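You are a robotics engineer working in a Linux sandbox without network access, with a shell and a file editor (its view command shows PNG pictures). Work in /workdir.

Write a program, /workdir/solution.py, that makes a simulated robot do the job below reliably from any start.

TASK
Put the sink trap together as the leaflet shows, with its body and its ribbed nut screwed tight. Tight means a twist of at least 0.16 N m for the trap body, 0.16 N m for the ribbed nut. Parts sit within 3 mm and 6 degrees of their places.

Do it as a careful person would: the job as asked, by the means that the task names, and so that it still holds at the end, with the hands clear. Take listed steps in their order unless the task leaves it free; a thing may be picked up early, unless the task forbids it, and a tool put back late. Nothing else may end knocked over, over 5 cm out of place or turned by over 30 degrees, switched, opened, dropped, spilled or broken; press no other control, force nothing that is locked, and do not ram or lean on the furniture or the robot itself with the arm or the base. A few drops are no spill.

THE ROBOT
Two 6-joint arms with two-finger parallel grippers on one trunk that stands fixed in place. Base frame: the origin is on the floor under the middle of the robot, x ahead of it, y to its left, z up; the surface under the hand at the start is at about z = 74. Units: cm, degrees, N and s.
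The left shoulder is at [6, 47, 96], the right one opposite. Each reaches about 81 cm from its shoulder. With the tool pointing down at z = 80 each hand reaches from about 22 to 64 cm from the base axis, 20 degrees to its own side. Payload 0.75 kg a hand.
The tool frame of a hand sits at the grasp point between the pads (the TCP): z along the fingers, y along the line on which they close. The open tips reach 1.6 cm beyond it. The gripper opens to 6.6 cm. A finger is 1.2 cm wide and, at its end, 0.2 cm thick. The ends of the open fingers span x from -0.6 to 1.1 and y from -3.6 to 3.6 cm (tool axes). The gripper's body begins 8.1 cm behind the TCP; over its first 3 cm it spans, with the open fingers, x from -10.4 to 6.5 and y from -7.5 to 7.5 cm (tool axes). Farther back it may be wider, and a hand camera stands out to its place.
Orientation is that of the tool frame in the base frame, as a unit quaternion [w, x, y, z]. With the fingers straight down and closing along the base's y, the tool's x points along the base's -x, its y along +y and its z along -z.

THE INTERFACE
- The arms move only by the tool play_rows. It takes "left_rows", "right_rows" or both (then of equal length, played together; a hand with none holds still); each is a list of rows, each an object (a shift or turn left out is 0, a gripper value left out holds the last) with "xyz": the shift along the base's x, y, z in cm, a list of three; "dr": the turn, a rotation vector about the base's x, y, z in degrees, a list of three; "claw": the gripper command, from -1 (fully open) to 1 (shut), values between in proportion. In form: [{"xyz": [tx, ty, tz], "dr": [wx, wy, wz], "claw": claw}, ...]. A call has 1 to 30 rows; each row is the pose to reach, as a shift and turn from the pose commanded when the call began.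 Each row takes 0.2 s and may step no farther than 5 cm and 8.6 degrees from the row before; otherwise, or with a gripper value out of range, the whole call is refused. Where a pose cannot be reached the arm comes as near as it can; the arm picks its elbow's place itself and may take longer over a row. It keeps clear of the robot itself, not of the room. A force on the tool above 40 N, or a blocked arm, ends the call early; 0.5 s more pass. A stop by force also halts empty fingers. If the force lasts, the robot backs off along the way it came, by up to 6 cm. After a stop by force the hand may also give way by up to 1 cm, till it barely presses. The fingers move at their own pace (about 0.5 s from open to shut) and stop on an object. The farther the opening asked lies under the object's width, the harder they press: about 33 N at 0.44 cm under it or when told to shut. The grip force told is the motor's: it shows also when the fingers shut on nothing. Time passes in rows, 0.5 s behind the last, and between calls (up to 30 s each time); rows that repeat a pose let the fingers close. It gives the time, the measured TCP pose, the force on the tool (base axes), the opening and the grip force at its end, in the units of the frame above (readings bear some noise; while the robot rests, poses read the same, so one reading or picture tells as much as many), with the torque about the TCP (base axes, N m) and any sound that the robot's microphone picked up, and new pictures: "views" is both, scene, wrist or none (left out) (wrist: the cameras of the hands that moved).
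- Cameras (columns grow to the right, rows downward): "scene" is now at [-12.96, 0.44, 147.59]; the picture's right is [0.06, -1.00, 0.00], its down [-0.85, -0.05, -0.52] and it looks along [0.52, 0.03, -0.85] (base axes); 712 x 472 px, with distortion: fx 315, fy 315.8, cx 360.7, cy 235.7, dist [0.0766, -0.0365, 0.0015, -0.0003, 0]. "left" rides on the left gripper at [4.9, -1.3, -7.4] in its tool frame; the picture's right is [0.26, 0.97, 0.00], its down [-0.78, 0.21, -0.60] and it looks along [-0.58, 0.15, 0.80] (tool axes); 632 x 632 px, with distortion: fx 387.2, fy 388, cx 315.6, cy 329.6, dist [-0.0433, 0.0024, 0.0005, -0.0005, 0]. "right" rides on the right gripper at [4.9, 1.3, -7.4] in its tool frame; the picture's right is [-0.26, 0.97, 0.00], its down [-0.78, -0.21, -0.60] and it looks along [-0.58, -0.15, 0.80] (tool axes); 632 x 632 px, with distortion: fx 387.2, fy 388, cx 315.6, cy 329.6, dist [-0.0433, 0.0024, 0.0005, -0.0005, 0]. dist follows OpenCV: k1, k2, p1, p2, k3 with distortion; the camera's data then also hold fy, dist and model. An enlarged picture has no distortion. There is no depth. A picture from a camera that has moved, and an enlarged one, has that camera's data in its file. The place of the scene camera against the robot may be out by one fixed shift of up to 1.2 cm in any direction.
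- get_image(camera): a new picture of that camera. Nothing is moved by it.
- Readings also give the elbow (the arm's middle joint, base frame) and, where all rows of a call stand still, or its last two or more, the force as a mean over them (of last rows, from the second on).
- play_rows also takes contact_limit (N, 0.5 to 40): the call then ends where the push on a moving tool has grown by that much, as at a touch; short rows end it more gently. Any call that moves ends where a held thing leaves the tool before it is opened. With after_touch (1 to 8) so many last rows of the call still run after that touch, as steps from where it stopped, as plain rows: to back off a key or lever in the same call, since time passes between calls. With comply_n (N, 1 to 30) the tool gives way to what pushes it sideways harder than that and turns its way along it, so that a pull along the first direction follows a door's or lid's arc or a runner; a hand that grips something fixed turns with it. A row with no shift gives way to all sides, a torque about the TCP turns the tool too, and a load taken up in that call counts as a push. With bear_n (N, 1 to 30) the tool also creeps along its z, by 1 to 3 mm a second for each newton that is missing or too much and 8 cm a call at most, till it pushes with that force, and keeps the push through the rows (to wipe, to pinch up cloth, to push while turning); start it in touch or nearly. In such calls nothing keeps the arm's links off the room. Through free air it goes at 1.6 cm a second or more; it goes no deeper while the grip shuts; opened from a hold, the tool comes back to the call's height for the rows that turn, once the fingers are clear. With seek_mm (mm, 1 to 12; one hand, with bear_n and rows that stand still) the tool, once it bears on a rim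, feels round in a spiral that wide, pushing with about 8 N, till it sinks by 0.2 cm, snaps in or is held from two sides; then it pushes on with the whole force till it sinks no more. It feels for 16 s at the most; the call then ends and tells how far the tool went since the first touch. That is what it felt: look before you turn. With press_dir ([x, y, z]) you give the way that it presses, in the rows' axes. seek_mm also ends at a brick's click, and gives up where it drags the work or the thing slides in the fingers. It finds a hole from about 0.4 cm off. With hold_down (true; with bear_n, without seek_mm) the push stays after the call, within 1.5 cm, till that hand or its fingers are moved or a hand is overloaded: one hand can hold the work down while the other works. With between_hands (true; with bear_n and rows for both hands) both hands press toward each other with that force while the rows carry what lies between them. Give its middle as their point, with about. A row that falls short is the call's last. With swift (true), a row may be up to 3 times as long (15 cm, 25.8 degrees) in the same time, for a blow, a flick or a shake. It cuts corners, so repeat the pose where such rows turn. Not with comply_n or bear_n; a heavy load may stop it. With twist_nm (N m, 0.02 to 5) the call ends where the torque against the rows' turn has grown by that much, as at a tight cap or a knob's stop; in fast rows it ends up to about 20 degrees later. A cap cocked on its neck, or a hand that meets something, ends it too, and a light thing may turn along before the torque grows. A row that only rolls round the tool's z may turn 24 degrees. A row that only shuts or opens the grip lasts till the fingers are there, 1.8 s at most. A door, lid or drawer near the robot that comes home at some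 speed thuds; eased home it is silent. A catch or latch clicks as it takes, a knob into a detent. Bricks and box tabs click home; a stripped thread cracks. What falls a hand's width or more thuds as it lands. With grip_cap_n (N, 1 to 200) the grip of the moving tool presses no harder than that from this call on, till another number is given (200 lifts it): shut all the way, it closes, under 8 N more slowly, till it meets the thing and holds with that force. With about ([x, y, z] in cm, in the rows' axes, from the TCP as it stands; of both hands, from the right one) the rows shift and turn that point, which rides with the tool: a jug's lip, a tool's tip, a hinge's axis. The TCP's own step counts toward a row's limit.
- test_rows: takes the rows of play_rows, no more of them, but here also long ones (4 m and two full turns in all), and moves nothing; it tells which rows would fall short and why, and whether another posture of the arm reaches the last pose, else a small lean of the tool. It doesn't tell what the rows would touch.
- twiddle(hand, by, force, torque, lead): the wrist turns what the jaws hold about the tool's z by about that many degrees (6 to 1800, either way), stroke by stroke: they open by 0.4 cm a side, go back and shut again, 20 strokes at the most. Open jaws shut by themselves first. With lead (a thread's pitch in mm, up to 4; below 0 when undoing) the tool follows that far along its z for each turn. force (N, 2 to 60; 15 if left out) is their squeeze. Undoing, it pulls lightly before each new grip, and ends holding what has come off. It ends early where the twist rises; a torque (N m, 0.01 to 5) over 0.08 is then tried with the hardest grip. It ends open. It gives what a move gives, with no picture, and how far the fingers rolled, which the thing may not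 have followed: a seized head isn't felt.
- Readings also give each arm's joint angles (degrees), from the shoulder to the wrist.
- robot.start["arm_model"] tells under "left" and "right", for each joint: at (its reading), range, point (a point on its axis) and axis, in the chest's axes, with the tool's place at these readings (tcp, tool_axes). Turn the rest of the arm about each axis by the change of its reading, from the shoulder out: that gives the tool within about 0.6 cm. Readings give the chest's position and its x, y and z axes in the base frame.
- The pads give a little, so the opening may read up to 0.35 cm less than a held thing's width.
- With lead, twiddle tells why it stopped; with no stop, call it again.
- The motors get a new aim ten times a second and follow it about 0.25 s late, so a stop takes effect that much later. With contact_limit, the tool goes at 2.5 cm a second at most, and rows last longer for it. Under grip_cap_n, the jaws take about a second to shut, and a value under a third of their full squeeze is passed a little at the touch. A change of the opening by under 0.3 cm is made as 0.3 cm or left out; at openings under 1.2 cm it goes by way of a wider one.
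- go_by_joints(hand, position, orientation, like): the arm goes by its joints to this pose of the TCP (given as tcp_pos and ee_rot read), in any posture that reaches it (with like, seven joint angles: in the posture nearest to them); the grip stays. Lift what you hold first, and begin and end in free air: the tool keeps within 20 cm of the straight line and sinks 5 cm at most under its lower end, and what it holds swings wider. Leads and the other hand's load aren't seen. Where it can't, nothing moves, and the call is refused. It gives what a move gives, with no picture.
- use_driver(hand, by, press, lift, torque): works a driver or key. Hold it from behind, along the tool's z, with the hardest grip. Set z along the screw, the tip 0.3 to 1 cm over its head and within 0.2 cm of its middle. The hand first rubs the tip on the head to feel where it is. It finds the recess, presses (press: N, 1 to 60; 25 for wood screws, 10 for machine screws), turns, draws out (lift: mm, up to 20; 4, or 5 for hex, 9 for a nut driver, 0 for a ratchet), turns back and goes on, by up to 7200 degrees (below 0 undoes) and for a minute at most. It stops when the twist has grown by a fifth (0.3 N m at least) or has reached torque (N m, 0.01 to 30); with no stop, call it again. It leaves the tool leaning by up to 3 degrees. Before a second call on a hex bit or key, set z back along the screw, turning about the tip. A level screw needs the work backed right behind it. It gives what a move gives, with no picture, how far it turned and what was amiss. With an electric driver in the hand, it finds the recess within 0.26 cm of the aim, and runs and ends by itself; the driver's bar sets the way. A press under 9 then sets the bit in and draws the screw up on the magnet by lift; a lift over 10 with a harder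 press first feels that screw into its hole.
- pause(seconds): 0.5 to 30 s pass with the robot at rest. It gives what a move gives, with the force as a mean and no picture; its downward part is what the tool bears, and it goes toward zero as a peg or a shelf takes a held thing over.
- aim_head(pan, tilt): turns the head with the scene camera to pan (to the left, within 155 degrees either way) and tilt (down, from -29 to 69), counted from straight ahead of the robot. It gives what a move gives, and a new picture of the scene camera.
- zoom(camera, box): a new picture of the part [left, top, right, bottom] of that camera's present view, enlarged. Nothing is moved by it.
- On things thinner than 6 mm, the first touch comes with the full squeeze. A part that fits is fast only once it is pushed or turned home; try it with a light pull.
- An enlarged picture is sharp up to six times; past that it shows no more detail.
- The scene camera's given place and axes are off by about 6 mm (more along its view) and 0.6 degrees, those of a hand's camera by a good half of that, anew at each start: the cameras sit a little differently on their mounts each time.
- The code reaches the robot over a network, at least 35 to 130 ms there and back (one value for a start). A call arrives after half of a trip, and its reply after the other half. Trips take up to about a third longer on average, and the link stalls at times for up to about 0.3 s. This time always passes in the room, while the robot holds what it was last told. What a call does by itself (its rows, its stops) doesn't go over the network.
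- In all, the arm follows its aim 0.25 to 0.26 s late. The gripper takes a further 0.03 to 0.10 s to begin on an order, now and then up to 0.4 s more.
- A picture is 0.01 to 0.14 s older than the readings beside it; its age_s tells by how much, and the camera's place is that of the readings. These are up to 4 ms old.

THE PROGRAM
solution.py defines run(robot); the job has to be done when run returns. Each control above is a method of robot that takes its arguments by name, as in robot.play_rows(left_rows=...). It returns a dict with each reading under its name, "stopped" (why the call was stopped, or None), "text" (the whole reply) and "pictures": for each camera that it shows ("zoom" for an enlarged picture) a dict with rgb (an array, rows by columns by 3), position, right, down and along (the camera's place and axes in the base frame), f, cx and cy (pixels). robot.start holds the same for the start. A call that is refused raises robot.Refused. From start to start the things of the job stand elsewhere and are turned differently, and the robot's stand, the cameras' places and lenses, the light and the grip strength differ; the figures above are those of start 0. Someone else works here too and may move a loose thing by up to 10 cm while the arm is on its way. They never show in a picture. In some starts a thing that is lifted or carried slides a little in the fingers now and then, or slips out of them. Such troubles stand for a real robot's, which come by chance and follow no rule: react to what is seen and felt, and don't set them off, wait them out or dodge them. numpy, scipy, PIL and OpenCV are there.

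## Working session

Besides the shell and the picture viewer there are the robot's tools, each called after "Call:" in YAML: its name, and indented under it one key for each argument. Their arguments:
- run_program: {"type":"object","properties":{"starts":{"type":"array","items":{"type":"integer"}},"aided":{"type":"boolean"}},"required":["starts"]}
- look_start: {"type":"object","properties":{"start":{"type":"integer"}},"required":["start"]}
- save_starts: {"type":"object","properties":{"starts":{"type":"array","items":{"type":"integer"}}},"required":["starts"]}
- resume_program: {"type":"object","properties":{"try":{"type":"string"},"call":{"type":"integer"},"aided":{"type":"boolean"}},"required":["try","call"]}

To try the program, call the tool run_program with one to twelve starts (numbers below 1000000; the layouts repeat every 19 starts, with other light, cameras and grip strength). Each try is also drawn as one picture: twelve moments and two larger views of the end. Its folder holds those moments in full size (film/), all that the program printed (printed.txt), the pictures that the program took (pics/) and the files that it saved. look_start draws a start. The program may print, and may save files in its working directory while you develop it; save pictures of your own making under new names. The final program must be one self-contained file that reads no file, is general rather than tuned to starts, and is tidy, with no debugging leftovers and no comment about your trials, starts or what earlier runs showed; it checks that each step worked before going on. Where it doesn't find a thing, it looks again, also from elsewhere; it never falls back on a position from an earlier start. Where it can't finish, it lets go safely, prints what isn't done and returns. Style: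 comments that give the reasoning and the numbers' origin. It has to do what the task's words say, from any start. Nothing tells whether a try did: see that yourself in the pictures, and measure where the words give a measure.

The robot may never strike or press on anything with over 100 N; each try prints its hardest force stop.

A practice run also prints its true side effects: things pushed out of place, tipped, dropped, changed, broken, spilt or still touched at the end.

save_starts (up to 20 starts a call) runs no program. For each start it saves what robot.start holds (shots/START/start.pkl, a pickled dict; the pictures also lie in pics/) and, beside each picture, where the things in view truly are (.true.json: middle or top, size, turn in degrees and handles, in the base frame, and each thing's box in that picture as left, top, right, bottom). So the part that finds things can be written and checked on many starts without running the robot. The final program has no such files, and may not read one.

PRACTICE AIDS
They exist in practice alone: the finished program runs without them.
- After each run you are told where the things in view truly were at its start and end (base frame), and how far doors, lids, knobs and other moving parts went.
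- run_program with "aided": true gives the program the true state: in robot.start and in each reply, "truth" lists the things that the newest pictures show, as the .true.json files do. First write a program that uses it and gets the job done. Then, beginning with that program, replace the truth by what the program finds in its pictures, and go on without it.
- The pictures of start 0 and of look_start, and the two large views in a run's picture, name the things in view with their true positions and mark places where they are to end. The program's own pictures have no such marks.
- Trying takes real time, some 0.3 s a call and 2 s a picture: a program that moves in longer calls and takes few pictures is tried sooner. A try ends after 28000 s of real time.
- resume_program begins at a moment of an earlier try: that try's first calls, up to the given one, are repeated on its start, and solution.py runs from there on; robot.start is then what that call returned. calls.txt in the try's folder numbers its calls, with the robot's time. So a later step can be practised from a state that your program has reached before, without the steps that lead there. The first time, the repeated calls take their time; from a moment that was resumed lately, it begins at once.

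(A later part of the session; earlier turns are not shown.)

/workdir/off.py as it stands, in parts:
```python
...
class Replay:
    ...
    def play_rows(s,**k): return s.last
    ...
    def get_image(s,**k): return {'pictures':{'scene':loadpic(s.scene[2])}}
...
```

```bash
cd /workdir && for f in runs/*/out.txt; do grep -H "inspect [0-9]* body" $f | head -1; done | awk '{print}' | cut -c1-150 | tail -90
```

```text
runs/040_start19/out.txt:  inspect 194 body True True [0.02 0.   5.53] lean 0.2 body[25.6, -4.0] t0 z80.3 bowl[26.0, -2.6] t0 z74.8
runs/040_start20/out.txt:  inspect 203 body True True [ 0.04 -0.07  5.55] lean 0.5 body[40.2, -1.0] t0 z80.3 bowl[40.2, -2.5] t0 z74.8
runs/040_start21/out.txt:  inspect 196 body True True [-0.    0.06  5.53] lean 1.0 body[32.2, -5.6] t0 z80.3 bowl[31.5, -4.4] t0 z74.8
runs/040_start26/out.txt:  inspect 229 body True True [-0.   -0.01  5.53] lean 0.2 body[26.6, -4.5] t0 z80.3 bowl[26.2, -3.1] t0 z74.8
runs/043_start21/out.txt:  inspect 212 body True True [0.06 0.02 5.45] lean 0.4 body[32.2, -5.6] t0 z80.3 bowl[31.5, -4.4] t0 z74.8
runs/046_start2/out.txt:  inspect 341 body True True [-0.01  0.02  5.53] lean 0.5 body[31.8, -4.9] t0 z80.3 bowl[31.1, -3.6] t0 z74.8
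runs/046_start3/out.txt:  inspect 204 body True True [ 0.01 -0.01  5.52] lean 0.6 body[44.1, -5.7] t0 z80.3 bowl[43.3, -6.9] t0 z74.8
runs/046_start4/out.txt:  inspect 350 body True False [-0.18 -0.14  5.81] lean 3.5 body[43.5, -3.1] t4 z80.2 bowl[42.4, -4.1] t0 z74.8
runs/046_start5/out.txt:  inspect 241 body True True [0.02 0.07 5.48] lean 0.4 body[32.7, 1.5] t0 z80.3 bowl[31.5, 0.8] t0 z74.8
runs/046_start8/out.txt:  inspect 304 body True False [ 0.07 -0.02  5.77] lean 2.5 body[37.4, -1.9] t4 z80.1 bowl[36.1, -3.2] t0 z74.8
runs/048_start23/out.txt:  inspect 257 body True True [-0.04  0.03  5.55] lean 0.0 body[43.6, -2.9] t0 z80.3 bowl[42.3, -3.3] t0 z74.8
runs/048_start24/out.txt:  inspect 216 body True True [-0.02 -0.16  5.45] lean 1.3 body[32.2, 1.3] t0 z80.3 bowl[31.0, 0.6] t0 z74.8
runs/048_start26/out.txt:  inspect 252 body True True [ 0.   -0.01  5.55] lean 0.2 body[26.8, -4.4] t0 z80.3 bowl[26.4, -3.0] t0 z74.8
runs/048_start27/out.txt:  inspect 215 body True True [ 0.   -0.    5.52] lean 0.2 body[34.8, -3.5] t0 z80.3 bowl[35.8, -2.5] t0 z74.8
runs/048_start28/out.txt:  inspect 218 body True True [0.   0.   5.58] lean 0.7 body[31.2, 0.7] t0 z80.3 bowl[31.2, 2.1] t0 z74.8
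runs/048_start29/out.txt:  inspect 214 body True True [-0.09  0.03  5.53] lean 0.1 body[41.4, 2.9] t0 z80.3 bowl[40.1, 2.6] t0 z74.8
runs/048_start30/out.txt:  inspect 222 body False False [ 0.  -0.   5.5] lean 0.0 body[55.7, 30.0] t93 z72.7 bowl[26.5, -9.1] t0 z74.8
runs/048_start31/out.txt:  inspect 215 body True True [-0.01  0.04  5.54] lean 0.2 body[32.8, -1.1] t0 z80.3 bowl[32.1, 0.1] t0 z74.8
runs/048_start33/out.txt:  inspect 225 body True True [-0.01  0.    5.54] lean 0.3 body[27.1, -4.3] t0 z80.3 bowl[26.3, -3.1] t0 z74.8
runs/048_start34/out.txt:  inspect 217 body True True [-0.02  0.01  5.54] lean 0.8 body[31.0, -3.0] t0 z80.3 bowl[30.7, -4.4] t0 z74.8
runs/048_start35/out.txt:  inspect 219 body True True [ 0.03 -0.03  5.48] lean 0.4 body[42.7, 4.4] t0 z80.3 bowl[41.5, 5.1] t0 z74.8
runs/048_start37/out.txt:  inspect 220 body True True [0.01 0.03 5.55] lean 0.8 body[30.7, -1.8] t0 z80.3 bowl[30.8, -3.2] t0 z74.8
runs/049_start48/out.txt:  inspect 256 body True True [-0.03  0.02  5.55] lean 0.3 body[41.9, 3.0] t0 z80.3 bowl[40.5, 2.7] t0 z74.8
runs/049_start49/out.txt:  inspect 216 body False False [-0.  -0.   5.5] lean 0.0 body[55.7, 30.0] t93 z72.7 bowl[26.1, -8.2] t0 z74.8
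runs/049_start50/out.txt:  inspect 215 body True True [0.01 0.04 5.57] lean 0.7 body[32.1, -2.3] t0 z80.3 bowl[31.3, -1.1] t0 z74.8
runs/049_start51/out.txt:  inspect 241 body True True [0.   0.02 5.53] lean 0.1 body[31.7, -1.7] t0 z80.3 bowl[31.3, -0.3] t0 z74.8
runs/049_start55/out.txt:  inspect 217 body True True [-0.01  0.    5.54] lean 0.5 body[25.7, 2.8] t0 z80.3 bowl[26.4, 4.1] t0 z74.8
runs/049_start58/out.txt:  inspect 213 body True True [0.02 0.01 5.49] lean 0.3 body[41.0, -3.3] t0 z80.3 bowl[39.9, -2.3] t0 z74.8
runs/049_start59/out.txt:  inspect 215 body True True [ 0.02 -0.02  5.56] lean 0.6 body[31.0, -2.5] t0 z80.3 bowl[31.1, -3.9] t0 z74.8
runs/049_start60/out.txt:  inspect 230 body True True [0.02 0.02 5.54] lean 0.2 body[44.2, 3.5] t0 z80.3 bowl[43.2, 4.5] t0 z74.8
runs/049_start63/out.txt:  inspect 218 body True True [ 0.01 -0.03  5.54] lean 0.3 body[30.6, 6.8] t0 z80.3 bowl[31.2, 5.5] t0 z74.8
runs/049_start64/out.txt:  inspect 311 body False False [0.  0.  5.5] lean 0.0 body[42.7, 22.7] t25 z73.6 bowl[27.4, -1.9] t0 z74.8
runs/049_start68/out.txt:  inspect 255 body False False [ 0.  -0.   5.5] lean 0.0 body[55.7, 29.9] t93 z72.7 bowl[26.2, -8.1] t0 z74.8
runs/049_start76/out.txt:  inspect 220 body True True [0.02 0.02 5.6 ] lean 0.3 body[26.5, -3.8] t0 z80.3 bowl[26.1, -2.4] t0 z74.8
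runs/050_start12/out.txt:  inspect 212 body True True [-0.    0.02  5.53] lean 0.1 body[32.3, -1.8] t0 z80.3 bowl[31.6, -0.5] t0 z74.8
runs/050_start26/out.txt:  inspect 253 body True True [ 0.03 -0.04  5.56] lean 0.6 body[26.2, -4.5] t0 z80.3 bowl[25.8, -3.1] t0 z74.8
runs/050_start30/out.txt:  inspect 219 body True True [-0.03  0.01  5.55] lean 0.2 body[26.0, -9.8] t0 z80.3 bowl[26.1, -8.4] t0 z74.8
runs/050_start50/out.txt:  inspect 213 body True True [-0.    0.06  5.56] lean 0.7 body[32.1, -1.6] t0 z80.3 bowl[31.4, -0.4] t0 z74.8
runs/050_start64/out.txt:  inspect 253 body True True [ 0.01 -0.07  5.56] lean 0.6 body[27.5, -3.6] t0 z80.3 bowl[26.1, -3.6] t0 z74.8
runs/050_start68/out.txt:  inspect 355 body True True [-0.02  0.01  5.53] lean 0.4 body[27.4, -8.0] t0 z80.3 bowl[26.0, -8.4] t0 z74.8
runs/050_start78/out.txt:  inspect 221 body True True [-0.02 -0.01  5.52] lean 0.5 body[32.1, -5.2] t0 z80.3 bowl[31.3, -4.0] t0 z74.8
runs/050_start80/out.txt:  inspect 258 body True True [ 0.01 -0.19  5.54] lean 0.3 body[43.9, -3.3] t0 z80.3 bowl[42.9, -4.3] t0 z74.8
runs/050_start83/out.txt:  inspect 251 body True True [ 0.   -0.    5.55] lean 0.4 body[26.5, -4.7] t0 z80.3 bowl[26.1, -3.3] t0 z74.8
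runs/050_start85/out.txt:  inspect 207 body True True [ 0.01 -0.01  5.51] lean 0.1 body[30.0, 2.5] t0 z80.3 bowl[30.7, 1.3] t0 z74.8
runs/050_start87/out.txt:  inspect 225 body True True [-0.01  0.01  5.59] lean 0.6 body[26.3, -9.8] t0 z80.3 bowl[26.3, -8.4] t0 z74.8
runs/050_start91/out.txt:  inspect 274 body True True [-0.03 -0.02  5.53] lean 0.6 body[31.6, -5.8] t0 z80.3 bowl[31.2, -4.4] t0 z74.8
runs/054_start200/out.txt:  inspect 281 body True True [-0.05  0.02  5.5 ] lean 0.6 body[41.2, 1.9] t0 z80.3 bowl[39.8, 1.5] t0 z74.8
runs/054_start202/out.txt:  inspect 212 body True True [-0.01  0.04  5.55] lean 0.3 body[32.0, -1.5] t0 z80.3 bowl[31.3, -0.3] t0 z74.8
runs/054_start204/out.txt:  inspect 214 body True True [ 0.   -0.01  5.55] lean 0.4 body[26.6, -3.3] t0 z80.3 bowl[26.2, -2.0] t0 z74.8
runs/054_start205/out.txt:  inspect 218 body True True [-0.02 -0.02  5.55] lean 0.9 body[31.5, -3.0] t0 z80.3 bowl[31.2, -4.4] t0 z74.8
runs/054_start206/out.txt:  inspect 219 body True True [-0.01  0.03  5.49] lean 0.2 body[42.5, 5.0] t0 z80.3 bowl[41.2, 5.7] t0 z74.8
runs/054_start207/out.txt:  inspect 213 body True True [-0.01  0.    5.54] lean 0.6 body[25.0, 2.5] t0 z80.3 bowl[25.7, 3.7] t0 z74.8
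runs/054_start210/out.txt:  inspect 211 body True True [0.03 0.01 5.51] lean 0.6 body[41.4, -3.0] t0 z80.3 bowl[40.2, -2.2] t0 z74.8
runs/055_start200/out.txt:  inspect 214 body True True [-0.    0.06  5.54] lean 0.5 body[42.4, 3.0] t0 z80.3 bowl[41.0, 2.7] t0 z74.8
runs/055_start201/out.txt:  inspect 807 body True True [0.02 0.02 5.56] lean 0.5 body[25.6, 6.3] t0 z80.3 bowl[26.6, 5.2] t0 z74.8
runs/055_start202/out.txt:  inspect 213 body True True [-0.    0.01  5.54] lean 0.1 body[31.7, -1.9] t0 z80.3 bowl[31.0, -0.6] t0 z74.8
runs/055_start203/out.txt:  inspect 342 body True True [ 0.01 -0.    5.55] lean 0.4 body[33.2, 1.5] t0 z80.3 bowl[33.6, 0.2] t0 z74.8
runs/055_start204/out.txt:  inspect 217 body True True [0.02 0.   5.55] lean 0.1 body[27.1, -3.3] t0 z80.3 bowl[26.4, -2.1] t0 z74.8
runs/055_start205/out.txt:  inspect 220 body True True [ 0.   -0.04  5.51] lean 0.6 body[31.4, -3.0] t0 z80.3 bowl[31.1, -4.4] t0 z74.8
runs/055_start206/out.txt:  inspect 220 body True True [-0.02  0.04  5.49] lean 0.5 body[42.3, 4.7] t0 z80.3 bowl[41.0, 5.4] t0 z74.8
runs/055_start207/out.txt:  inspect 214 body True True [-0.03  0.13  5.56] lean 0.5 body[25.1, 2.8] t0 z80.3 bowl[25.8, 4.0] t0 z74.8
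runs/055_start209/out.txt:  inspect 595 body True True [0.   0.01 5.53] lean 0.3 body[25.9, -1.2] t0 z80.3 bowl[26.0, -2.7] t0 z74.8
runs/055_start210/out.txt:  inspect 207 body True True [0.04 0.01 5.49] lean 0.3 body[41.1, -3.0] t0 z80.3 bowl[39.9, -2.2] t0 z74.8
runs/055_start211/out.txt:  inspect 647 body True True [-0.01  0.01  5.56] lean 0.7 body[32.0, -4.1] t0 z80.3 bowl[31.3, -2.8] t0 z74.8
```

```bash
cd /workdir && cat > x9.py <<'E'
# dev only: is the body of 072_start145 on its thread?  (resumed while the hand still grips it)
import numpy as np
def run(robot):
    s=robot.start
    side='left' if s['left_grasp_force']>s['right_grasp_force'] else 'right'
    other='right' if side=='left' else 'left'
    def show(l):
        r=robot.get_image(camera=other); r2=robot.pause(seconds=0.5)
        print(l,side,r2[side+'_tcp_pos'],r2[side+'_gripper_width'],r2[side+'_force'],r2[side+'_torque'],r2[side+'_joint angles'][-1])
        for t in r.get('truth') or []:
            if t['name'].split()[-1] in('body','bowl','seal'): print('    ',{k:t[k] for k in ('name','centre','tilt','yaw','foot_top_z') if k in t})
    show('start')
    for k in range(3):
        robot.play_rows(**{side+'_rows':[{'xyz':[0,0,0.3*i]} for i in range(1,6)]+[{'xyz':[0,0,1.5]}]*2})
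        show('lift %d'%k)
E
cp x9.py solution.py
```

```text
(no output)
```

Call:
resume_program:
  try: "072_start145"
  call: 379
  aided: true

```text
start 145: the program ran to its end; ended at 692 s after 11 calls; force stops 0; side effects: bt body is still touched; picture: runs/073_start145/film.png
truly, at the start (base frame, cm): dirt basket middle [57.5, 32.8, 78.2], turned 48.0 degrees; trap seal middle [34.5, 16.5, 75.8], turned -90.0 degrees; inlet pipe middle [54.4, 11.7, 79.0], turned 135.0 degrees; pipe washer middle [34.5, -13.5, 75.9], turned -90.0 degrees; waste socket middle [48.8, -8.8, 76.8], turned 100.0 degrees; waste grid middle [43.2, -40.6, 75.7], turned -14.0 degrees; waste stopper middle [35.7, -20.7, 76.4], turned 91.0 degrees; trap body middle [45.4, 23.2, 77.4], turned 86.0 degrees; ribbed nut middle [48.0, -31.0, 75.9], turned 5.0 degrees; trap bowl middle [47.0, 1.5, 77.6], turned -90.0 degrees; prep board middle [43.0, 1.5, 74.8], turned -90.0 degrees; leaflet middle [74.2, 5.0, 87.3], turned -86.0 degrees
truly, at the end (base frame, cm): dirt basket middle [31.5, 0.0, 81.2], turned -49.0 degrees; trap seal middle [31.4, 0.2, 81.8], turned -153.0 degrees; inlet pipe middle [54.4, 11.7, 79.0], turned 135.0 degrees; pipe washer middle [34.5, -13.5, 75.9], turned -90.0 degrees; waste socket middle [48.8, -8.8, 76.8], turned 100.0 degrees; waste grid middle [43.2, -40.6, 75.7], turned -14.0 degrees; waste stopper middle [35.7, -20.7, 76.4], turned 90.0 degrees; trap body middle [30.9, -1.2, 86.9], turned -119.0 degrees; ribbed nut middle [48.0, -31.0, 75.9], turned 5.0 degrees; trap bowl middle [31.5, 0.1, 80.2], turned -129.0 degrees; prep board middle [43.0, 1.5, 74.8], turned -90.0 degrees; leaflet middle [74.2, 5.0, 87.3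], turned -86.0 degrees
start left [30.96, -0.22, 88.31] 3.87 [-3.2, 4.4, -2.4] [-0.19, -0.08, 0.03] 79.9
     {'name': 'trap seal', 'centre': [31.5, 0.0, 79.2], 'tilt': 0, 'yaw': -153.0, 'foot_top_z': [79.0, 79.4]}
     {'name': 'trap body', 'centre': [30.9, -1.2, 83.4], 'tilt': 0, 'yaw': -119.0, 'foot_top_z': [79.4, 87.4]}
     {'name': 'trap bowl', 'centre': [31.5, 0.0, 77.6], 'tilt': 0, 'yaw': -130.0, 'foot_top_z': [74.8, 80.4]}
lift 0 left [30.93, -0.2, 89.28] 3.87 [-1.0, 0.8, -3.9] [-0.16, -0.15, 0.01] 80.0
     {'name': 'trap seal', 'centre': [31.4, 0.1, 79.4], 'tilt': 0, 'yaw': -154.0, 'foot_top_z': [79.1, 79.6]}
     {'name': 'trap body', 'centre': [30.8, -1.2, 84.5], 'tilt': 0, 'yaw': -119.0, 'foot_top_z': [80.4, 88.5]}
     {'name': 'trap bowl', 'centre': [31.5, 0.1, 77.8], 'tilt': 0, 'yaw': -130.0, 'foot_top_z': [74.9, 80.6]}
lift 1 left [30.97, -0.24, 90.49] 3.87 [1.6, -1.5, -2.8] [-0.06, -0.09, -0.02] 80.2
     {'name': 'trap seal', 'centre': [31.4, 0.1, 80.6], 'tilt': 1, 'yaw': -153.0, 'foot_top_z': [80.4, 80.8]}
     {'name': 'trap body', 'centre': [30.9, -1.2, 85.7], 'tilt': 1, 'yaw': -119.0, 'foot_top_z': [81.6, 89.8]}
     {'name': 'trap bowl', 'centre': [31.5, 0.1, 79.0], 'tilt': 1, 'yaw': -129.0, 'foot_top_z': [76.1, 81.8]}
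lift 2 left [30.96, -0.23, 91.73] 3.87 [-0.4, 1.9, -4.9] [-0.17, -0.15, 0.0] 80.4
     {'name': 'trap seal', 'centre': [31.4, 0.2, 81.8], 'tilt': 1, 'yaw': -153.0, 'foot_top_z': [81.5, 82.0]}
     {'name': 'trap body', 'centre': [30.8, -1.2, 86.9], 'tilt': 1, 'yaw': -119.0, 'foot_top_z': [82.8, 91.0]}
     {'name': 'trap bowl', 'centre': [31.5, 0.1, 80.2], 'tilt': 1, 'yaw': -129.0, 'foot_top_z': [77.3, 83.1]}
```

```bash
cd /workdir && cp sol071.py solution.py && grep -n "stroke\|inspect [0-9]* body" runs/054_start204/out.txt | cut -c1-220 | head -14
cat > t46.py <<'E'
# strokes by their frame: a zoom pair, then moves with one settle (go_by_joints) and >=3 long turning calls or tugs, then a zoom pair
import glob,sys
for pat in sys.argv[1:]:
  for d in sorted(glob.glob('runs/'+pat)):
    c=[l.split() for l in open(d+'/calls.txt')]
    t=[float(x[1]) for x in c]; dt=[0]+[b-a for a,b in zip(t,t[1:])]
    z=[i for i,x in enumerate(c) if x[3] in('zoom','get_image','aim_head')]
    print(d)
    for a,b in zip(z,z[1:]):
        seg=range(a+1,b)
        if len(seg)>8 and c[b-3][3]=='go_by_joints' and c[b-1][3]==c[b-2][3]=='play_rows' and dt[b-1]<2.2 and dt[b-2]<1.7:
            print('   %.0f'%t[a],' '.join('%.1f%s'%(dt[i],'g'*(c[i][3]!='play_rows')) for i in seg))
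E
python3 t46.py 052_start110 072_start142 072_start144 071_start125 072_start141
```

```text
203:  inspect 214 body True True [ 0.   -0.01  5.55] lean 0.4 body[26.6, -3.3] t0 z80.3 bowl[26.2, -2.0] t0 z74.8
216:  inspect 229 body True True [-0.05 -0.03  5.48] lean 0.2 body[26.6, -3.3] t0 z80.3 bowl[26.2, -2.0] t0 z74.8
218:  stroke 244 1 0.00 -151:-0.00/7 -150:0.01/25 -91:0.10/18 -31:0.13/18 29:0.11/19 89:0.13/21 150:0.05/23 150:0.02/7 150:0.00/2
223:  inspect 247 body True True [ 0.   -0.01  5.24] lean 0.4 body[27.5, -2.3] t0 z80.1 bowl[26.1, -2.2] t0 z74.8
225:  stroke 264 1 0.00 -150:0.04/6 -150:0.01/17 -90:0.05/19 -31:0.07/17 29:0.12/19 89:0.15/19 149:0.08/19 149:0.02/7 149:0.02/1
230:  inspect 267 body True True [-0.01  0.01  4.99] lean 0.2 body[26.8, -1.3] t0 z79.8 bowl[26.0, -2.5] t0 z74.8
232:  stroke 284 1 0.00 -150:-0.00/5 -150:0.06/22 -91:0.13/18 -31:0.13/22 29:0.17/18 89:0.08/19 149:0.14/22 149:0.03/7 149:0.02/3
237:  inspect 287 body True True [-0.01  0.01  4.74] lean 0.1 body[25.4, -1.4] t0 z79.6 bowl[25.9, -2.7] t0 z74.8
239:  stroke 307 1 0.50 -150:-0.03/7 -150:0.03/22 -91:0.17/22 -31:0.15/23 29:0.11/18 89:0.30/18 89:-0.04/5 88:0.08/24 93:0.47/23 98:0.53/23 99:-0.02/6 98:0.00/4
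244:  inspect 310 body True True [-0.01 -0.01  4.57] lean 0.2 body[24.7, -4.1] t0 z79.4 bowl[25.6, -3.0] t0 z74.8
354:  stroke 473 1 0.00 -150:0.05/6 -150:0.10/25 -91:0.08/22 -31:0.17/19 29:0.13/23 89:0.12/23 149:0.11/21 149:0.01/7 149:0.00/7
361:  stroke 493 1 0.00 -150:0.03/8 -150:0.08/20 -91:0.12/18 -31:0.11/17 29:0.13/20 89:0.10/21 149:0.14/24 149:0.03/6 149:0.04/6
368:  stroke 513 1 0.00 -150:0.03/6 -150:0.04/25 -91:0.10/21 -30:0.06/21 29:0.14/20 90:0.10/22 149:0.11/19 149:0.00/3 149:0.02/6
375:  stroke 539 1 0.38 -150:-0.00/7 -150:0.05/23 -91:0.09/19 -31:0.12/19 29:0.21/18 29:0.03/6 29:0.06/25 34:0.15/17 40:0.22/17 45:0.25/20 51:0.36/14 58:0.27/16 63:0.40/15 63:-0.03/6 63:-0.01/2
runs/052_start110
   419 2.8 1.4 1.4 1.4 1.4 1.4 1.4 1.0 2.7 2.4 2.4 2.4 2.4 0.9g 1.4 1.8
   448 7.5 6.6 3.8 1.4 1.4 1.4 1.5 1.4 1.4 1.0 2.4 2.6 2.4 2.5 2.4 0.8g 1.5 1.8
   492 7.4 6.6 3.8 1.4 1.4 1.4 1.4 1.5 1.4 1.0 2.4 2.4 2.4 2.4 2.4 0.9g 1.4 1.8
   535 7.4 6.7 3.8 1.4 1.4 1.4 1.5 1.4 1.4 1.0 2.4 2.4 2.4 3.2 3.6 0.9g 1.0 0.8 0.8 0.9g 1.4 1.8
   839 3.4 1.4 1.4 1.4 1.5 1.4 1.4 1.0 2.4 2.5 2.4 2.3 2.5 0.8g 1.4 1.8
   868 7.4 6.7 4.6 1.4 1.4 1.4 1.4 1.4 1.0 2.5 2.4 2.4 2.4 2.4 0.9g 1.2 2.0
   912 7.4 6.7 4.6 1.4 1.4 1.4 1.4 1.4 1.4 1.2 2.4 2.4 2.4 2.4 2.4 0.9g 1.2 1.8
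   956 7.5 6.6 4.6 1.4 1.4 1.4 1.5 1.4 1.4 1.1 2.5 2.4 2.4 2.5 0.9g 0.8g 1.0 0.8 0.8 0.9 0.8g 1.4 2.0
runs/072_start142
   400 2.7 1.4 1.5 1.4 1.4 1.4 1.5 1.0 2.4 2.4 2.5 2.6 2.4 0.9g 1.4 1.8
   429 7.2 6.6 3.9 1.4 1.4 1.4 1.4 1.4 1.5 1.0 2.4 2.4 2.4 2.5 2.4 0.9g 1.4 1.9
   473 7.2 6.6 3.9 1.4 1.4 1.4 1.4 1.5 1.0 2.4 2.6 2.4 2.4 2.4 0.9g 1.4 1.9
   515 7.2 6.7 3.8 1.4 1.5 1.4 1.4 1.4 1.4 1.3 2.4 2.4 2.4 2.5 0.8g 0.8g 1.0 0.8 0.9 0.8g 1.4 1.9
   863 2.6 1.5 1.4 1.4 1.4 1.4 1.5 1.2 2.4 2.4 2.4 2.4 2.5 0.8g 1.5 1.8
   892 7.2 6.6 4.2 1.5 1.4 1.4 1.4 1.4 1.4 1.1 2.4 2.4 2.4 2.4 2.5 0.8g 1.4 1.9
   936 7.2 6.6 4.4 1.5 1.4 1.4 1.4 1.4 1.5 1.0 2.4 2.4 2.4 2.4 2.5 0.9g 1.4 1.8
   980 7.2 6.6 4.7 1.4 1.4 1.4 1.4 1.4 1.4 1.1 2.4 2.4 2.4 2.4 0.8g 0.8g 1.0 0.9 0.9 0.8 0.9g 1.4 1.8
runs/072_start144
   439 3.0 1.4 1.4 1.4 1.3 1.4 1.4 1.0 2.4 2.4 2.4 2.4 2.4 0.8g 1.4 1.8
   468 7.1 6.6 3.8 1.4 1.3 1.4 1.4 1.4 1.4 1.0 2.4 2.3 2.4 2.4 2.4 0.8g 1.4 1.8
   511 7.4 6.6 3.9 1.4 1.4 1.3 1.4 1.4 1.4 1.0 2.3 2.6 2.4 2.4 2.4 0.9g 1.3 1.8
   554 7.2 6.6 3.7 1.4 1.4 1.4 1.4 1.4 1.3 1.0 2.4 2.4 2.4 2.4 0.8g 0.8g 1.0 0.8 1.0 0.7 0.9 0.8 0.8 0.8g 1.4 1.8
   854 3.3 1.4 1.3 1.4 1.4 1.4 1.4 1.0 2.3 2.4 2.4 2.4 2.3 0.9g 1.4 1.8
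   883 7.2 6.5 4.6 1.4 1.4 1.4 1.4 1.3 1.4 1.0 2.4 2.4 2.4 2.3 2.4 0.9g 1.3 1.8
   927 7.2 6.5 4.6 1.4 1.4 1.4 1.4 1.4 1.4 0.9 2.4 2.4 2.4 2.4 2.4 0.8g 1.4 1.8
   970 7.4 6.5 4.6 1.4 1.4 1.4 1.4 1.4 1.4 1.2 2.3 2.4 2.4 2.0 0.8g 0.8g 1.2 0.8 0.7 0.9g 1.3 1.8
runs/071_start125
   452 3.0 1.3 1.4 1.4 1.3 1.4 1.3 1.0 2.4 2.3 2.4 2.3 2.4 0.8g 1.4 1.8
   480 7.1 6.7 3.7 1.4 1.4 1.3 1.4 1.4 1.5 1.0 2.4 2.3 2.4 2.4 2.3 0.8g 1.4 1.8
   522 7.2 6.8 3.7 1.4 1.4 1.3 1.4 1.4 1.3 1.0 2.4 2.4 2.4 2.4 2.4 0.8g 1.3 1.8
   565 7.2 6.6 3.7 1.4 1.3 1.4 1.4 1.3 1.4 1.0 2.3 2.4 2.4 2.4 2.5 0.8g 0.7g 1.0 0.7 0.8 0.8g 1.4 1.7
   859 3.3 1.4 1.3 1.4 1.4 1.3 1.4 1.0 2.3 2.4 2.3 2.4 2.4 0.8g 1.4 1.9
   888 7.3 6.6 4.5 1.4 1.3 1.4 1.4 1.3 1.4 0.9 2.4 2.4 2.3 2.4 2.4 0.8g 1.3 1.8
   931 7.2 6.6 4.5 1.4 1.4 1.3 1.4 1.4 1.3 1.0 2.3 2.4 2.4 2.3 2.4 0.8g 1.4 1.7
   975 7.2 6.6 4.6 1.3 1.4 1.3 1.4 1.4 1.3 1.0 2.4 2.3 2.4 2.4 0.8g 1.3 1.8
   1016 7.2 6.6 1.9 1.4 1.4 1.3 1.4 1.3 1.4 0.9 3.2 0.8g 1.0 0.8 0.7 0.8 0.8g 1.4 1.8
runs/072_start141
   434 3.0 1.3 1.4 1.4 1.4 1.3 1.5 0.9 2.4 2.4 2.3 2.4 2.5 0.8g 1.4 1.7
   462 7.2 6.5 3.8 1.3 1.4 1.3 1.4 1.3 1.4 1.4 0.9 2.4 2.3 2.4 2.3 2.4 0.8g 1.3 1.8
   506 7.3 6.8 3.7 1.4 1.3 1.4 1.3 1.4 1.3 1.0 2.4 2.4 2.3 2.4 2.3 0.8g 1.4 1.8
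   549 7.3 6.6 3.7 1.4 1.4 1.3 1.4 1.3 1.4 0.9 2.4 2.4 2.3 2.4 4.1 0.8g 1.0 1.0 0.7 0.8 0.8g 1.3 1.9
   864 3.4 1.3 1.4 1.4 1.3 1.4 1.3 1.0 2.3 2.4 2.3 2.4 2.3 0.8g 1.4 1.7
   892 7.1 6.6 4.2 1.3 1.4 1.3 1.4 1.3 1.4 0.9 2.4 2.3 2.4 2.3 2.4 0.8g 1.3 1.9
   935 7.1 6.6 4.6 1.3 1.4 1.3 1.4 1.3 1.4 0.9 2.4 2.3 2.4 2.3 0.8g 1.4 1.7
   976 7.0 6.6 1.5 1.4 1.4 1.3 1.3 1.4 1.0 2.3 2.4 2.3 2.4 3.9 0.8g 1.4 1.9
   1016 7.1 6.6 4.5 1.4 1.3 1.4 1.3 1.4 1.3 1.0 1.2 0.7g 0.8g 0.9 0.8 0.8 0.7 0.8g 1.4 1.7
```

```bash
cd /workdir && cat src/h_hands.py
```

```text
# ------------------------------------------------------------------------------------------
# Handling: looking, picking up and putting down.
# ------------------------------------------------------------------------------------------
# How far things may have strayed since they were last seen, the likely case first: a part on the
# board, and one in the fingers (it slides along the pads, and turns about the line between them).
NUDGES = ([0.05, 0.05, 0.01, 0.1, 0.1, 0.5], [0.6, 0.6, 0.3, 4, 4, 8])
SLIDES = ([0.08, 0.01, 0.08, 0.3, 1.5, 0.3], [0.5, 0.05, 0.5, 3, 10, 3])


def corners(points, margin):
    return np.array(list(itertools.product(*zip(points.min(0) - margin, points.max(0) + margin))))


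def fits_width(arm, shape):
    """Are the fingers shut on this part?  The pads give by up to 0.35 cm."""
    return max(GRIPS[shape][0] - 0.5, 0.06) < arm.width < GRIPS[shape][0] + (0.12 if shape in RINGS else 0.3)


class Hands(Planner):
    def load_of(self, arm):
        return [(shape, arm.load.local @ at) for shape, at in self.riders(arm.load)] if arm.load else []

    def move(self, arm, path, sinking=False):
        arm.parked = False
        if not arm.follow(path, sinking):
            raise Trouble(f"the {arm.side} arm was stopped ({arm.stopped})")

    def go(self, arm, tool, sinking=False):
        """Take the tool to a pose by a clear route."""
        end = arm.run_up(tool) if sinking else [arm.solve(tool)]
        if arm.freedom(end[-1]) < -4:
            raise Trouble("a pose is out of reach")
        path = Room(self, arm).route(end[0], arm.width, self.load_of(arm))
        if path is not None:
            self.move(arm, path + end[1:], sinking)
        elif arm.other.parked or arm.other.load:
            raise Trouble("there is no clear way for the arm")
        else:
            self.park(arm.other)
            self.go(arm, tool, sinking)

    def park(self, arm):
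        if not arm.parked:
            self.go(arm, arm.parking)
            arm.parked = True

    def withdraw(self, arm, height=None):
        """Rise straight up: by a height, or till the hand and its load are over all beside them."""
        if height is None:
            lowest = skin(fingers_at(arm.width) + self.load_of(arm), arm.pose)[:, 2].min()
            points = Room(self, arm).points
            beside = points[np.linalg.norm((points - apply(arm.pose, PINCH))[:, :2], axis=1) < 4.5]
            height = np.clip(beside[:, 2].max(initial=0) + 1.2 - lowest, 2, 11)
        self.move(arm, arm.straight(arm.pose, pose(height * UP) @ arm.pose))

    def observe_from(self, arm, point):
        """Put an idle hand's camera where it sees a point from the side, as nearly across the other
        camera's view as may be.  A hand that turns over the point sweeps a circle of 13 cm."""
        room, choices = Room(self, arm), []
        # The point is to show 10 degrees under the picture's middle, below the fingers.
        ray = arm.camera.local[:3, :3] @ unit([0, 0.18, 1])
        for side, slant, far in itertools.product(range(-45, 46, 15), (10, 20, 30, 40), (28, 32, 36)):
            axes = yaw(bearing(point - arm.shoulder) + side) @ pitch(-slant) @ DOWN
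            tool = pose(point - axes @ (ray * far + arm.camera.local[:3, 3]), axes)
            apart = abs(wrap(bearing(axes @ ray) - bearing(point - arm.other.camera.pose[:3, 3])))
            choices.append((abs(apart - 90) / 30 + (40 - slant) / 20 + far / 10 + 0.3 * room.cost(tool), tool))
        for cost, tool in sorted(choices, key=lambda choice: choice[0]):
            sight = np.linspace(apply(tool, arm.camera.local[:3, 3]), point - 4 * UP, 30)[:-6]
            if (cost < np.inf and room.clearance(arm.solve(tool), arm.width) > 2.5
                    and min(piece.distance(sight).min() for piece in room.furniture) > 0.5
                    and np.linalg.norm((skin(hand(arm.width), tool) - point)[:, :2], axis=1).min() > 14.5):
                self.go(arm, tool)
                return True
        return False

    def sight(self, views, part, spreads, hinge=None):
        """Measure a part, granting it ever more freedom till it is seen."""
        for spread in spreads:
            self.belief.loosen(part, spread, hinge)
            if any([self.measure(view, part) for view in views]):
                return True
        return False

    def look_round(self, view):
        """Measure all that stands well inside a view, the nearest first.  Returns who wasn't there.
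        While the arm's errors are large a wrong first fit would spoil all the others, so it is
        taken back unless most of them bear it out."""
        middles = {part: apply(part.pose, part.pivot) for part in self.parts.values()
                   if part.found and not part.carrier}
        parts = sorted((part for part in middles if view.off_middle(middles[part]) < 0.9),
                       key=lambda part: length(middles[part] - view.place))
        before = self.belief.copy()
        for first in range(len(parts)):
            there = {part: self.measure(view, part) for part in parts[first:] + parts[:first]}
            absent = [part for part in parts if there[part] is False]
            if sum(map(bool, there.values())) > len(absent):
                return [part for part in absent if length(middles[part] - view.place) < 35]
            self.belief.revert(before)
        return []

    def see_fingers(self, view, arm):
        """Learn a camera's mount from its own hand.  A fit to the fingers' outline has 95 % on edges.
        One that takes a cut-out for it has up to 90 %, so fits from all over the doubt compete; that
        is largest along the view."""
        _, doubt, floor = self.doubt(arm.camera, arm.fingers)
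        things = [Thing(arm.fingers.members, pose(view.pose[:3, :3] @ shift) @ arm.pose)
                  for shift in itertools.product((-0.3, 0, 0.3), (-0.3, 0, 0.3), np.linspace(-1.5, 1.5, 7))]
        for thing in things:
            settle(view, thing, (), arm.pose, 2.5 * doubt + 9 * floor)
        best = max(things, key=lambda thing: thing.match)
        return best.match > 0.92 and self.learn(view, arm.fingers, best)

    def calibrate(self, arm):
        """The arm's offsets and its camera's mount are learnt from safely above the parts, where the
        dark fingers show well against the board."""
        (near, right), (_, left) = self.board
        arm.open_to(WIDEST)
        seen = False
        for x, y, z, side, slant in ((12, 20, 95, -35, 15), (14, 6, 93, -55, 30), (16, 26, 92, 20, 5)):
            tool = pose([near + x, (left + right) / 2 + y * arm.sign, z], yaw(side * arm.sign) @ pitch(-slant) @ DOWN)
            if arm.freedom(arm.solve(tool)) > 3:
                self.go(arm, tool)
                view = self.picture(arm.camera)
                seen = self.see_fingers(view, arm) or seen
                self.look_round(view)
        self.park(arm)
        if not seen:
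            raise Trouble(f"the {arm.side} fingers aren't to be made out")

    def missing(self):
        return [part for part in self.parts.values() if not part.found and not part.carrier]

    def survey(self):
        """With the arms out of the way, see that each thing is where it was, and find what isn't."""
        for arm in self.arms:
            self.park(arm)
        views = self.tiles()
        for part in self.parts.values():
            if part.found and not part.carrier:
                self.belief.loosen(part, [0.1, 0.1, 0, 0, 0, 0])
                there = self.measure(min(views, key=lambda view: view.off_middle(part.pose[:3, 3])), part)
                # What only a hand's camera could make out isn't expected to show from here.
                part.found = there is not False or part.finder is not self.scene
        self.search(views, self.missing())

    def overlook(self, point, attempt):
        """A hand camera's view of a point from 29 cm, in each attempt from another side.  The fingers
        stay 11 cm or more over the board, higher than any part that isn't known to be there."""
        arm = self.arms[np.argmin(self.reaches(point))]
        self.park(arm.other)
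        room, ray = Room(self, arm), arm.camera.local[:3, :3] @ unit([0, -0.3, 1])      # above the fingers
        for slant, side in itertools.product((0, 10, 20, -10), np.roll((0, -35, 35), attempt)):
            axes = yaw(bearing(point - arm.shoulder) + side) @ pitch(-slant) @ DOWN
            tool = pose(point - axes @ (ray * 29 + arm.camera.local[:3, 3]), axes)
            if arm.freedom(arm.solve(tool)) > 3 and room.clearance(arm.solve(tool), arm.width) > 2.5:
                self.go(arm, tool)
                return self.picture(arm.camera)
        return None

    def deny(self, part):
        part.denied.append(part.thing().middle)
        part.found, part.carrier = False, None

    def comb(self):
        """Search for what is missing with the hands' cameras, over the board and the table round
        it, beginning where it is suspected or was last seen."""
        (x, y), sought = self.board.mean(0), self.missing()
        spots = [np.array([x + dx, y + dy, BOARD]) for dx in (-8, 13) for dy in range(-40, 41, 16)]
        spots.sort(key=lambda spot: min(length(spot - part.pose[:3, 3]) for part in sought))
        for spot in [part.hint for part in sought if part.hint is not None] + spots:
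            if view := self.missing() and self.overlook(spot, self.combed):
                for other in self.look_round(view):
                    other.found = other.fitted
                missing = self.missing()
                self.search([view], missing, margin=12)
                # A drawing on the leaflet can pass for a part, but not from two sides.
                for part in missing:
                    view = part.found and self.overlook(part.thing().middle, self.combed + 1)
                    if view and self.measure(view, part, match=0.35) is False:
                        self.deny(part)
        for arm in self.arms:
            self.park(arm)
        for part in sought:
            part.sought = not part.found
        self.combed += 1

    def pick(self, part, plan):
        """Look from a little way back and from just above, sink round the part, shut and lift."""
        arm, shape = plan.arm, part.shape
        part.gripped.append((part.pose @ plan.grip)[:3, :3])
        arm.open_to(opening(shape))
        for back, over, spare in ((5, 2.5, 1.2), (0, 1.3, 0.2)):
            tool = part.pose @ plan.grip @ pose([0, 0, -back])
            points, room = apply(part.pose, shape.skin), Room(self, arm)
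            least = max(points[:, 2].max() + over - apply(tool, PINCH)[2], 0)
            hovers = [pose((least + more) * UP) @ tool for more in range(12)]
            self.go(arm, next((at for at in hovers if room.clearance(arm.solve(at), arm.width) > spare), hovers[0]),
                    sinking=True)
            if not self.sight([self.picture(arm.camera, corners(points, 1 + back / 5))], part, NUDGES):
                self.deny(part)
                raise Trouble(f"the {shape.name} isn't where it was")
        mark = apply(part.pose @ plan.grip, PINCH)
        arm.glide(mark, PINCH, within=0.06)
        if length(apply(arm.pose, PINCH) - mark) > 0.5:
            raise Trouble(f"the hand met something at the {shape.name}")
        self.close(arm, part)
        self.withdraw(arm)
        if not self.watch(arm, [arm.camera]):
            raise Trouble(f"the {shape.name} isn't seen in the fingers")

    def close(self, arm, part):
        arm.open_to(0.0)
        if not fits_width(arm, part.shape):
            raise Trouble(f"the fingers didn't get the {part.shape.name}")
        # The fingers centre the part, and a ring's far side tips up by some 5 degrees.
        local = inverse(arm.pose) @ part.pose
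        aside = apply(local, GRIPS[part.shape][1] * UP)[1]
        local[1, 3] += np.sign(aside) * WALLS.get(part.shape, 0) - aside
        spread = [0.15, 0.05, 0.15, 1.5, 2.5, 1.5]
        if part.shape in RINGS:
            local, spread = about(PINCH, [-5 * np.sign(aside), 0, 0]) @ local, [0.15, 0.05, 0.1, 4, 3, 3]
        part.local, part.carrier, arm.load = local, arm, part
        self.belief.forget(part, spread, PINCH)

    def watch(self, arm, cameras, points=()):
        """Measure the load.  Returns the views, which also show some points, if it was seen."""
        part = arm.load
        if not fits_width(arm, part.shape):
            raise Trouble(f"the {part.shape.name} slipped out of the fingers")
        region = np.array([*corners(apply(part.pose, part.shape.skin), 0.7), *points])
        views = [self.picture(camera, region) for camera in cameras]
        return views if self.sight(views, part, SLIDES, PINCH) else None

    def release(self, arm, support=None):
        part, at = arm.load, arm.load.pose
        arm.open_to(opening(part.shape))
        part.local = inverse(support.pose) @ at if support else at
        part.carrier, arm.load = support, None
        self.belief.forget(part, [0.2, 0.2, 0.1, 2, 2, 3])

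    def put_down(self, arm, goal):
        """Set the load down on the board, by touch."""
        part = arm.load
        self.go(arm, pose(3 * UP) @ goal @ inverse(part.local), sinking=True)
        seen = self.watch(arm, [arm.camera])
        tool = goal @ inverse(part.local)
        self.move(arm, arm.run_up(pose(2 * UP) @ tool), sinking=True)
        arm.glide(apply(tool, PINCH) - (0.15 if seen else 1.0) * UP, PINCH, within=0.2)
        self.release(arm)
        part.local = pose((part.pose[:3, 3] - goal[:3, 3]) * [1, 1, 0]) @ goal
        self.belief.forget(part, [0.3, 0.3, *self.spread(part, goal)[2:5], 5])
        self.withdraw(arm)
        part.found = self.sight([self.picture(arm.camera)], part, NUDGES)

    def shift(self, part, plan):
        if not plan.arm:
            raise Trouble(f"there is no way to move the {part.shape.name}")
        self.pick(part, plan)
        self.put_down(plan.arm, plan.goal)

    def put_away(self, arm):
        """Set the load down wherever the grip that the hand has allows."""
        part, room, load = arm.load, Room(self, arm), self.load_of(arm)
        choices = [(cost, goal @ inverse(part.local), load, goal) for cost, goals in self.clearings(part)
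                   for goal in goals]
        _, goal = room.best(choices, opening(part.shape), 3)
        if goal is None:
            raise Trouble(f"there is no place for the {part.shape.name}")
        self.put_down(arm, goal)

    def free(self, arm, anywhere):
        """Get a hand empty and clear after a mishap; if need be it sets its load down where it is."""
        arm.settle()
        part = arm.load
        if part and fits_width(arm, part.shape):
            if not anywhere:
                self.withdraw(arm)
                return self.put_away(arm)
            arm.glide(apply(arm.pose, PINCH) * [1, 1, 0] + TABLE * UP, PINCH, within=0.5)
        if part:
            self.release(arm)
            part.found = False
        if not arm.parked:
            arm.open_to(arm.width + 2)
            self.withdraw(arm)
```

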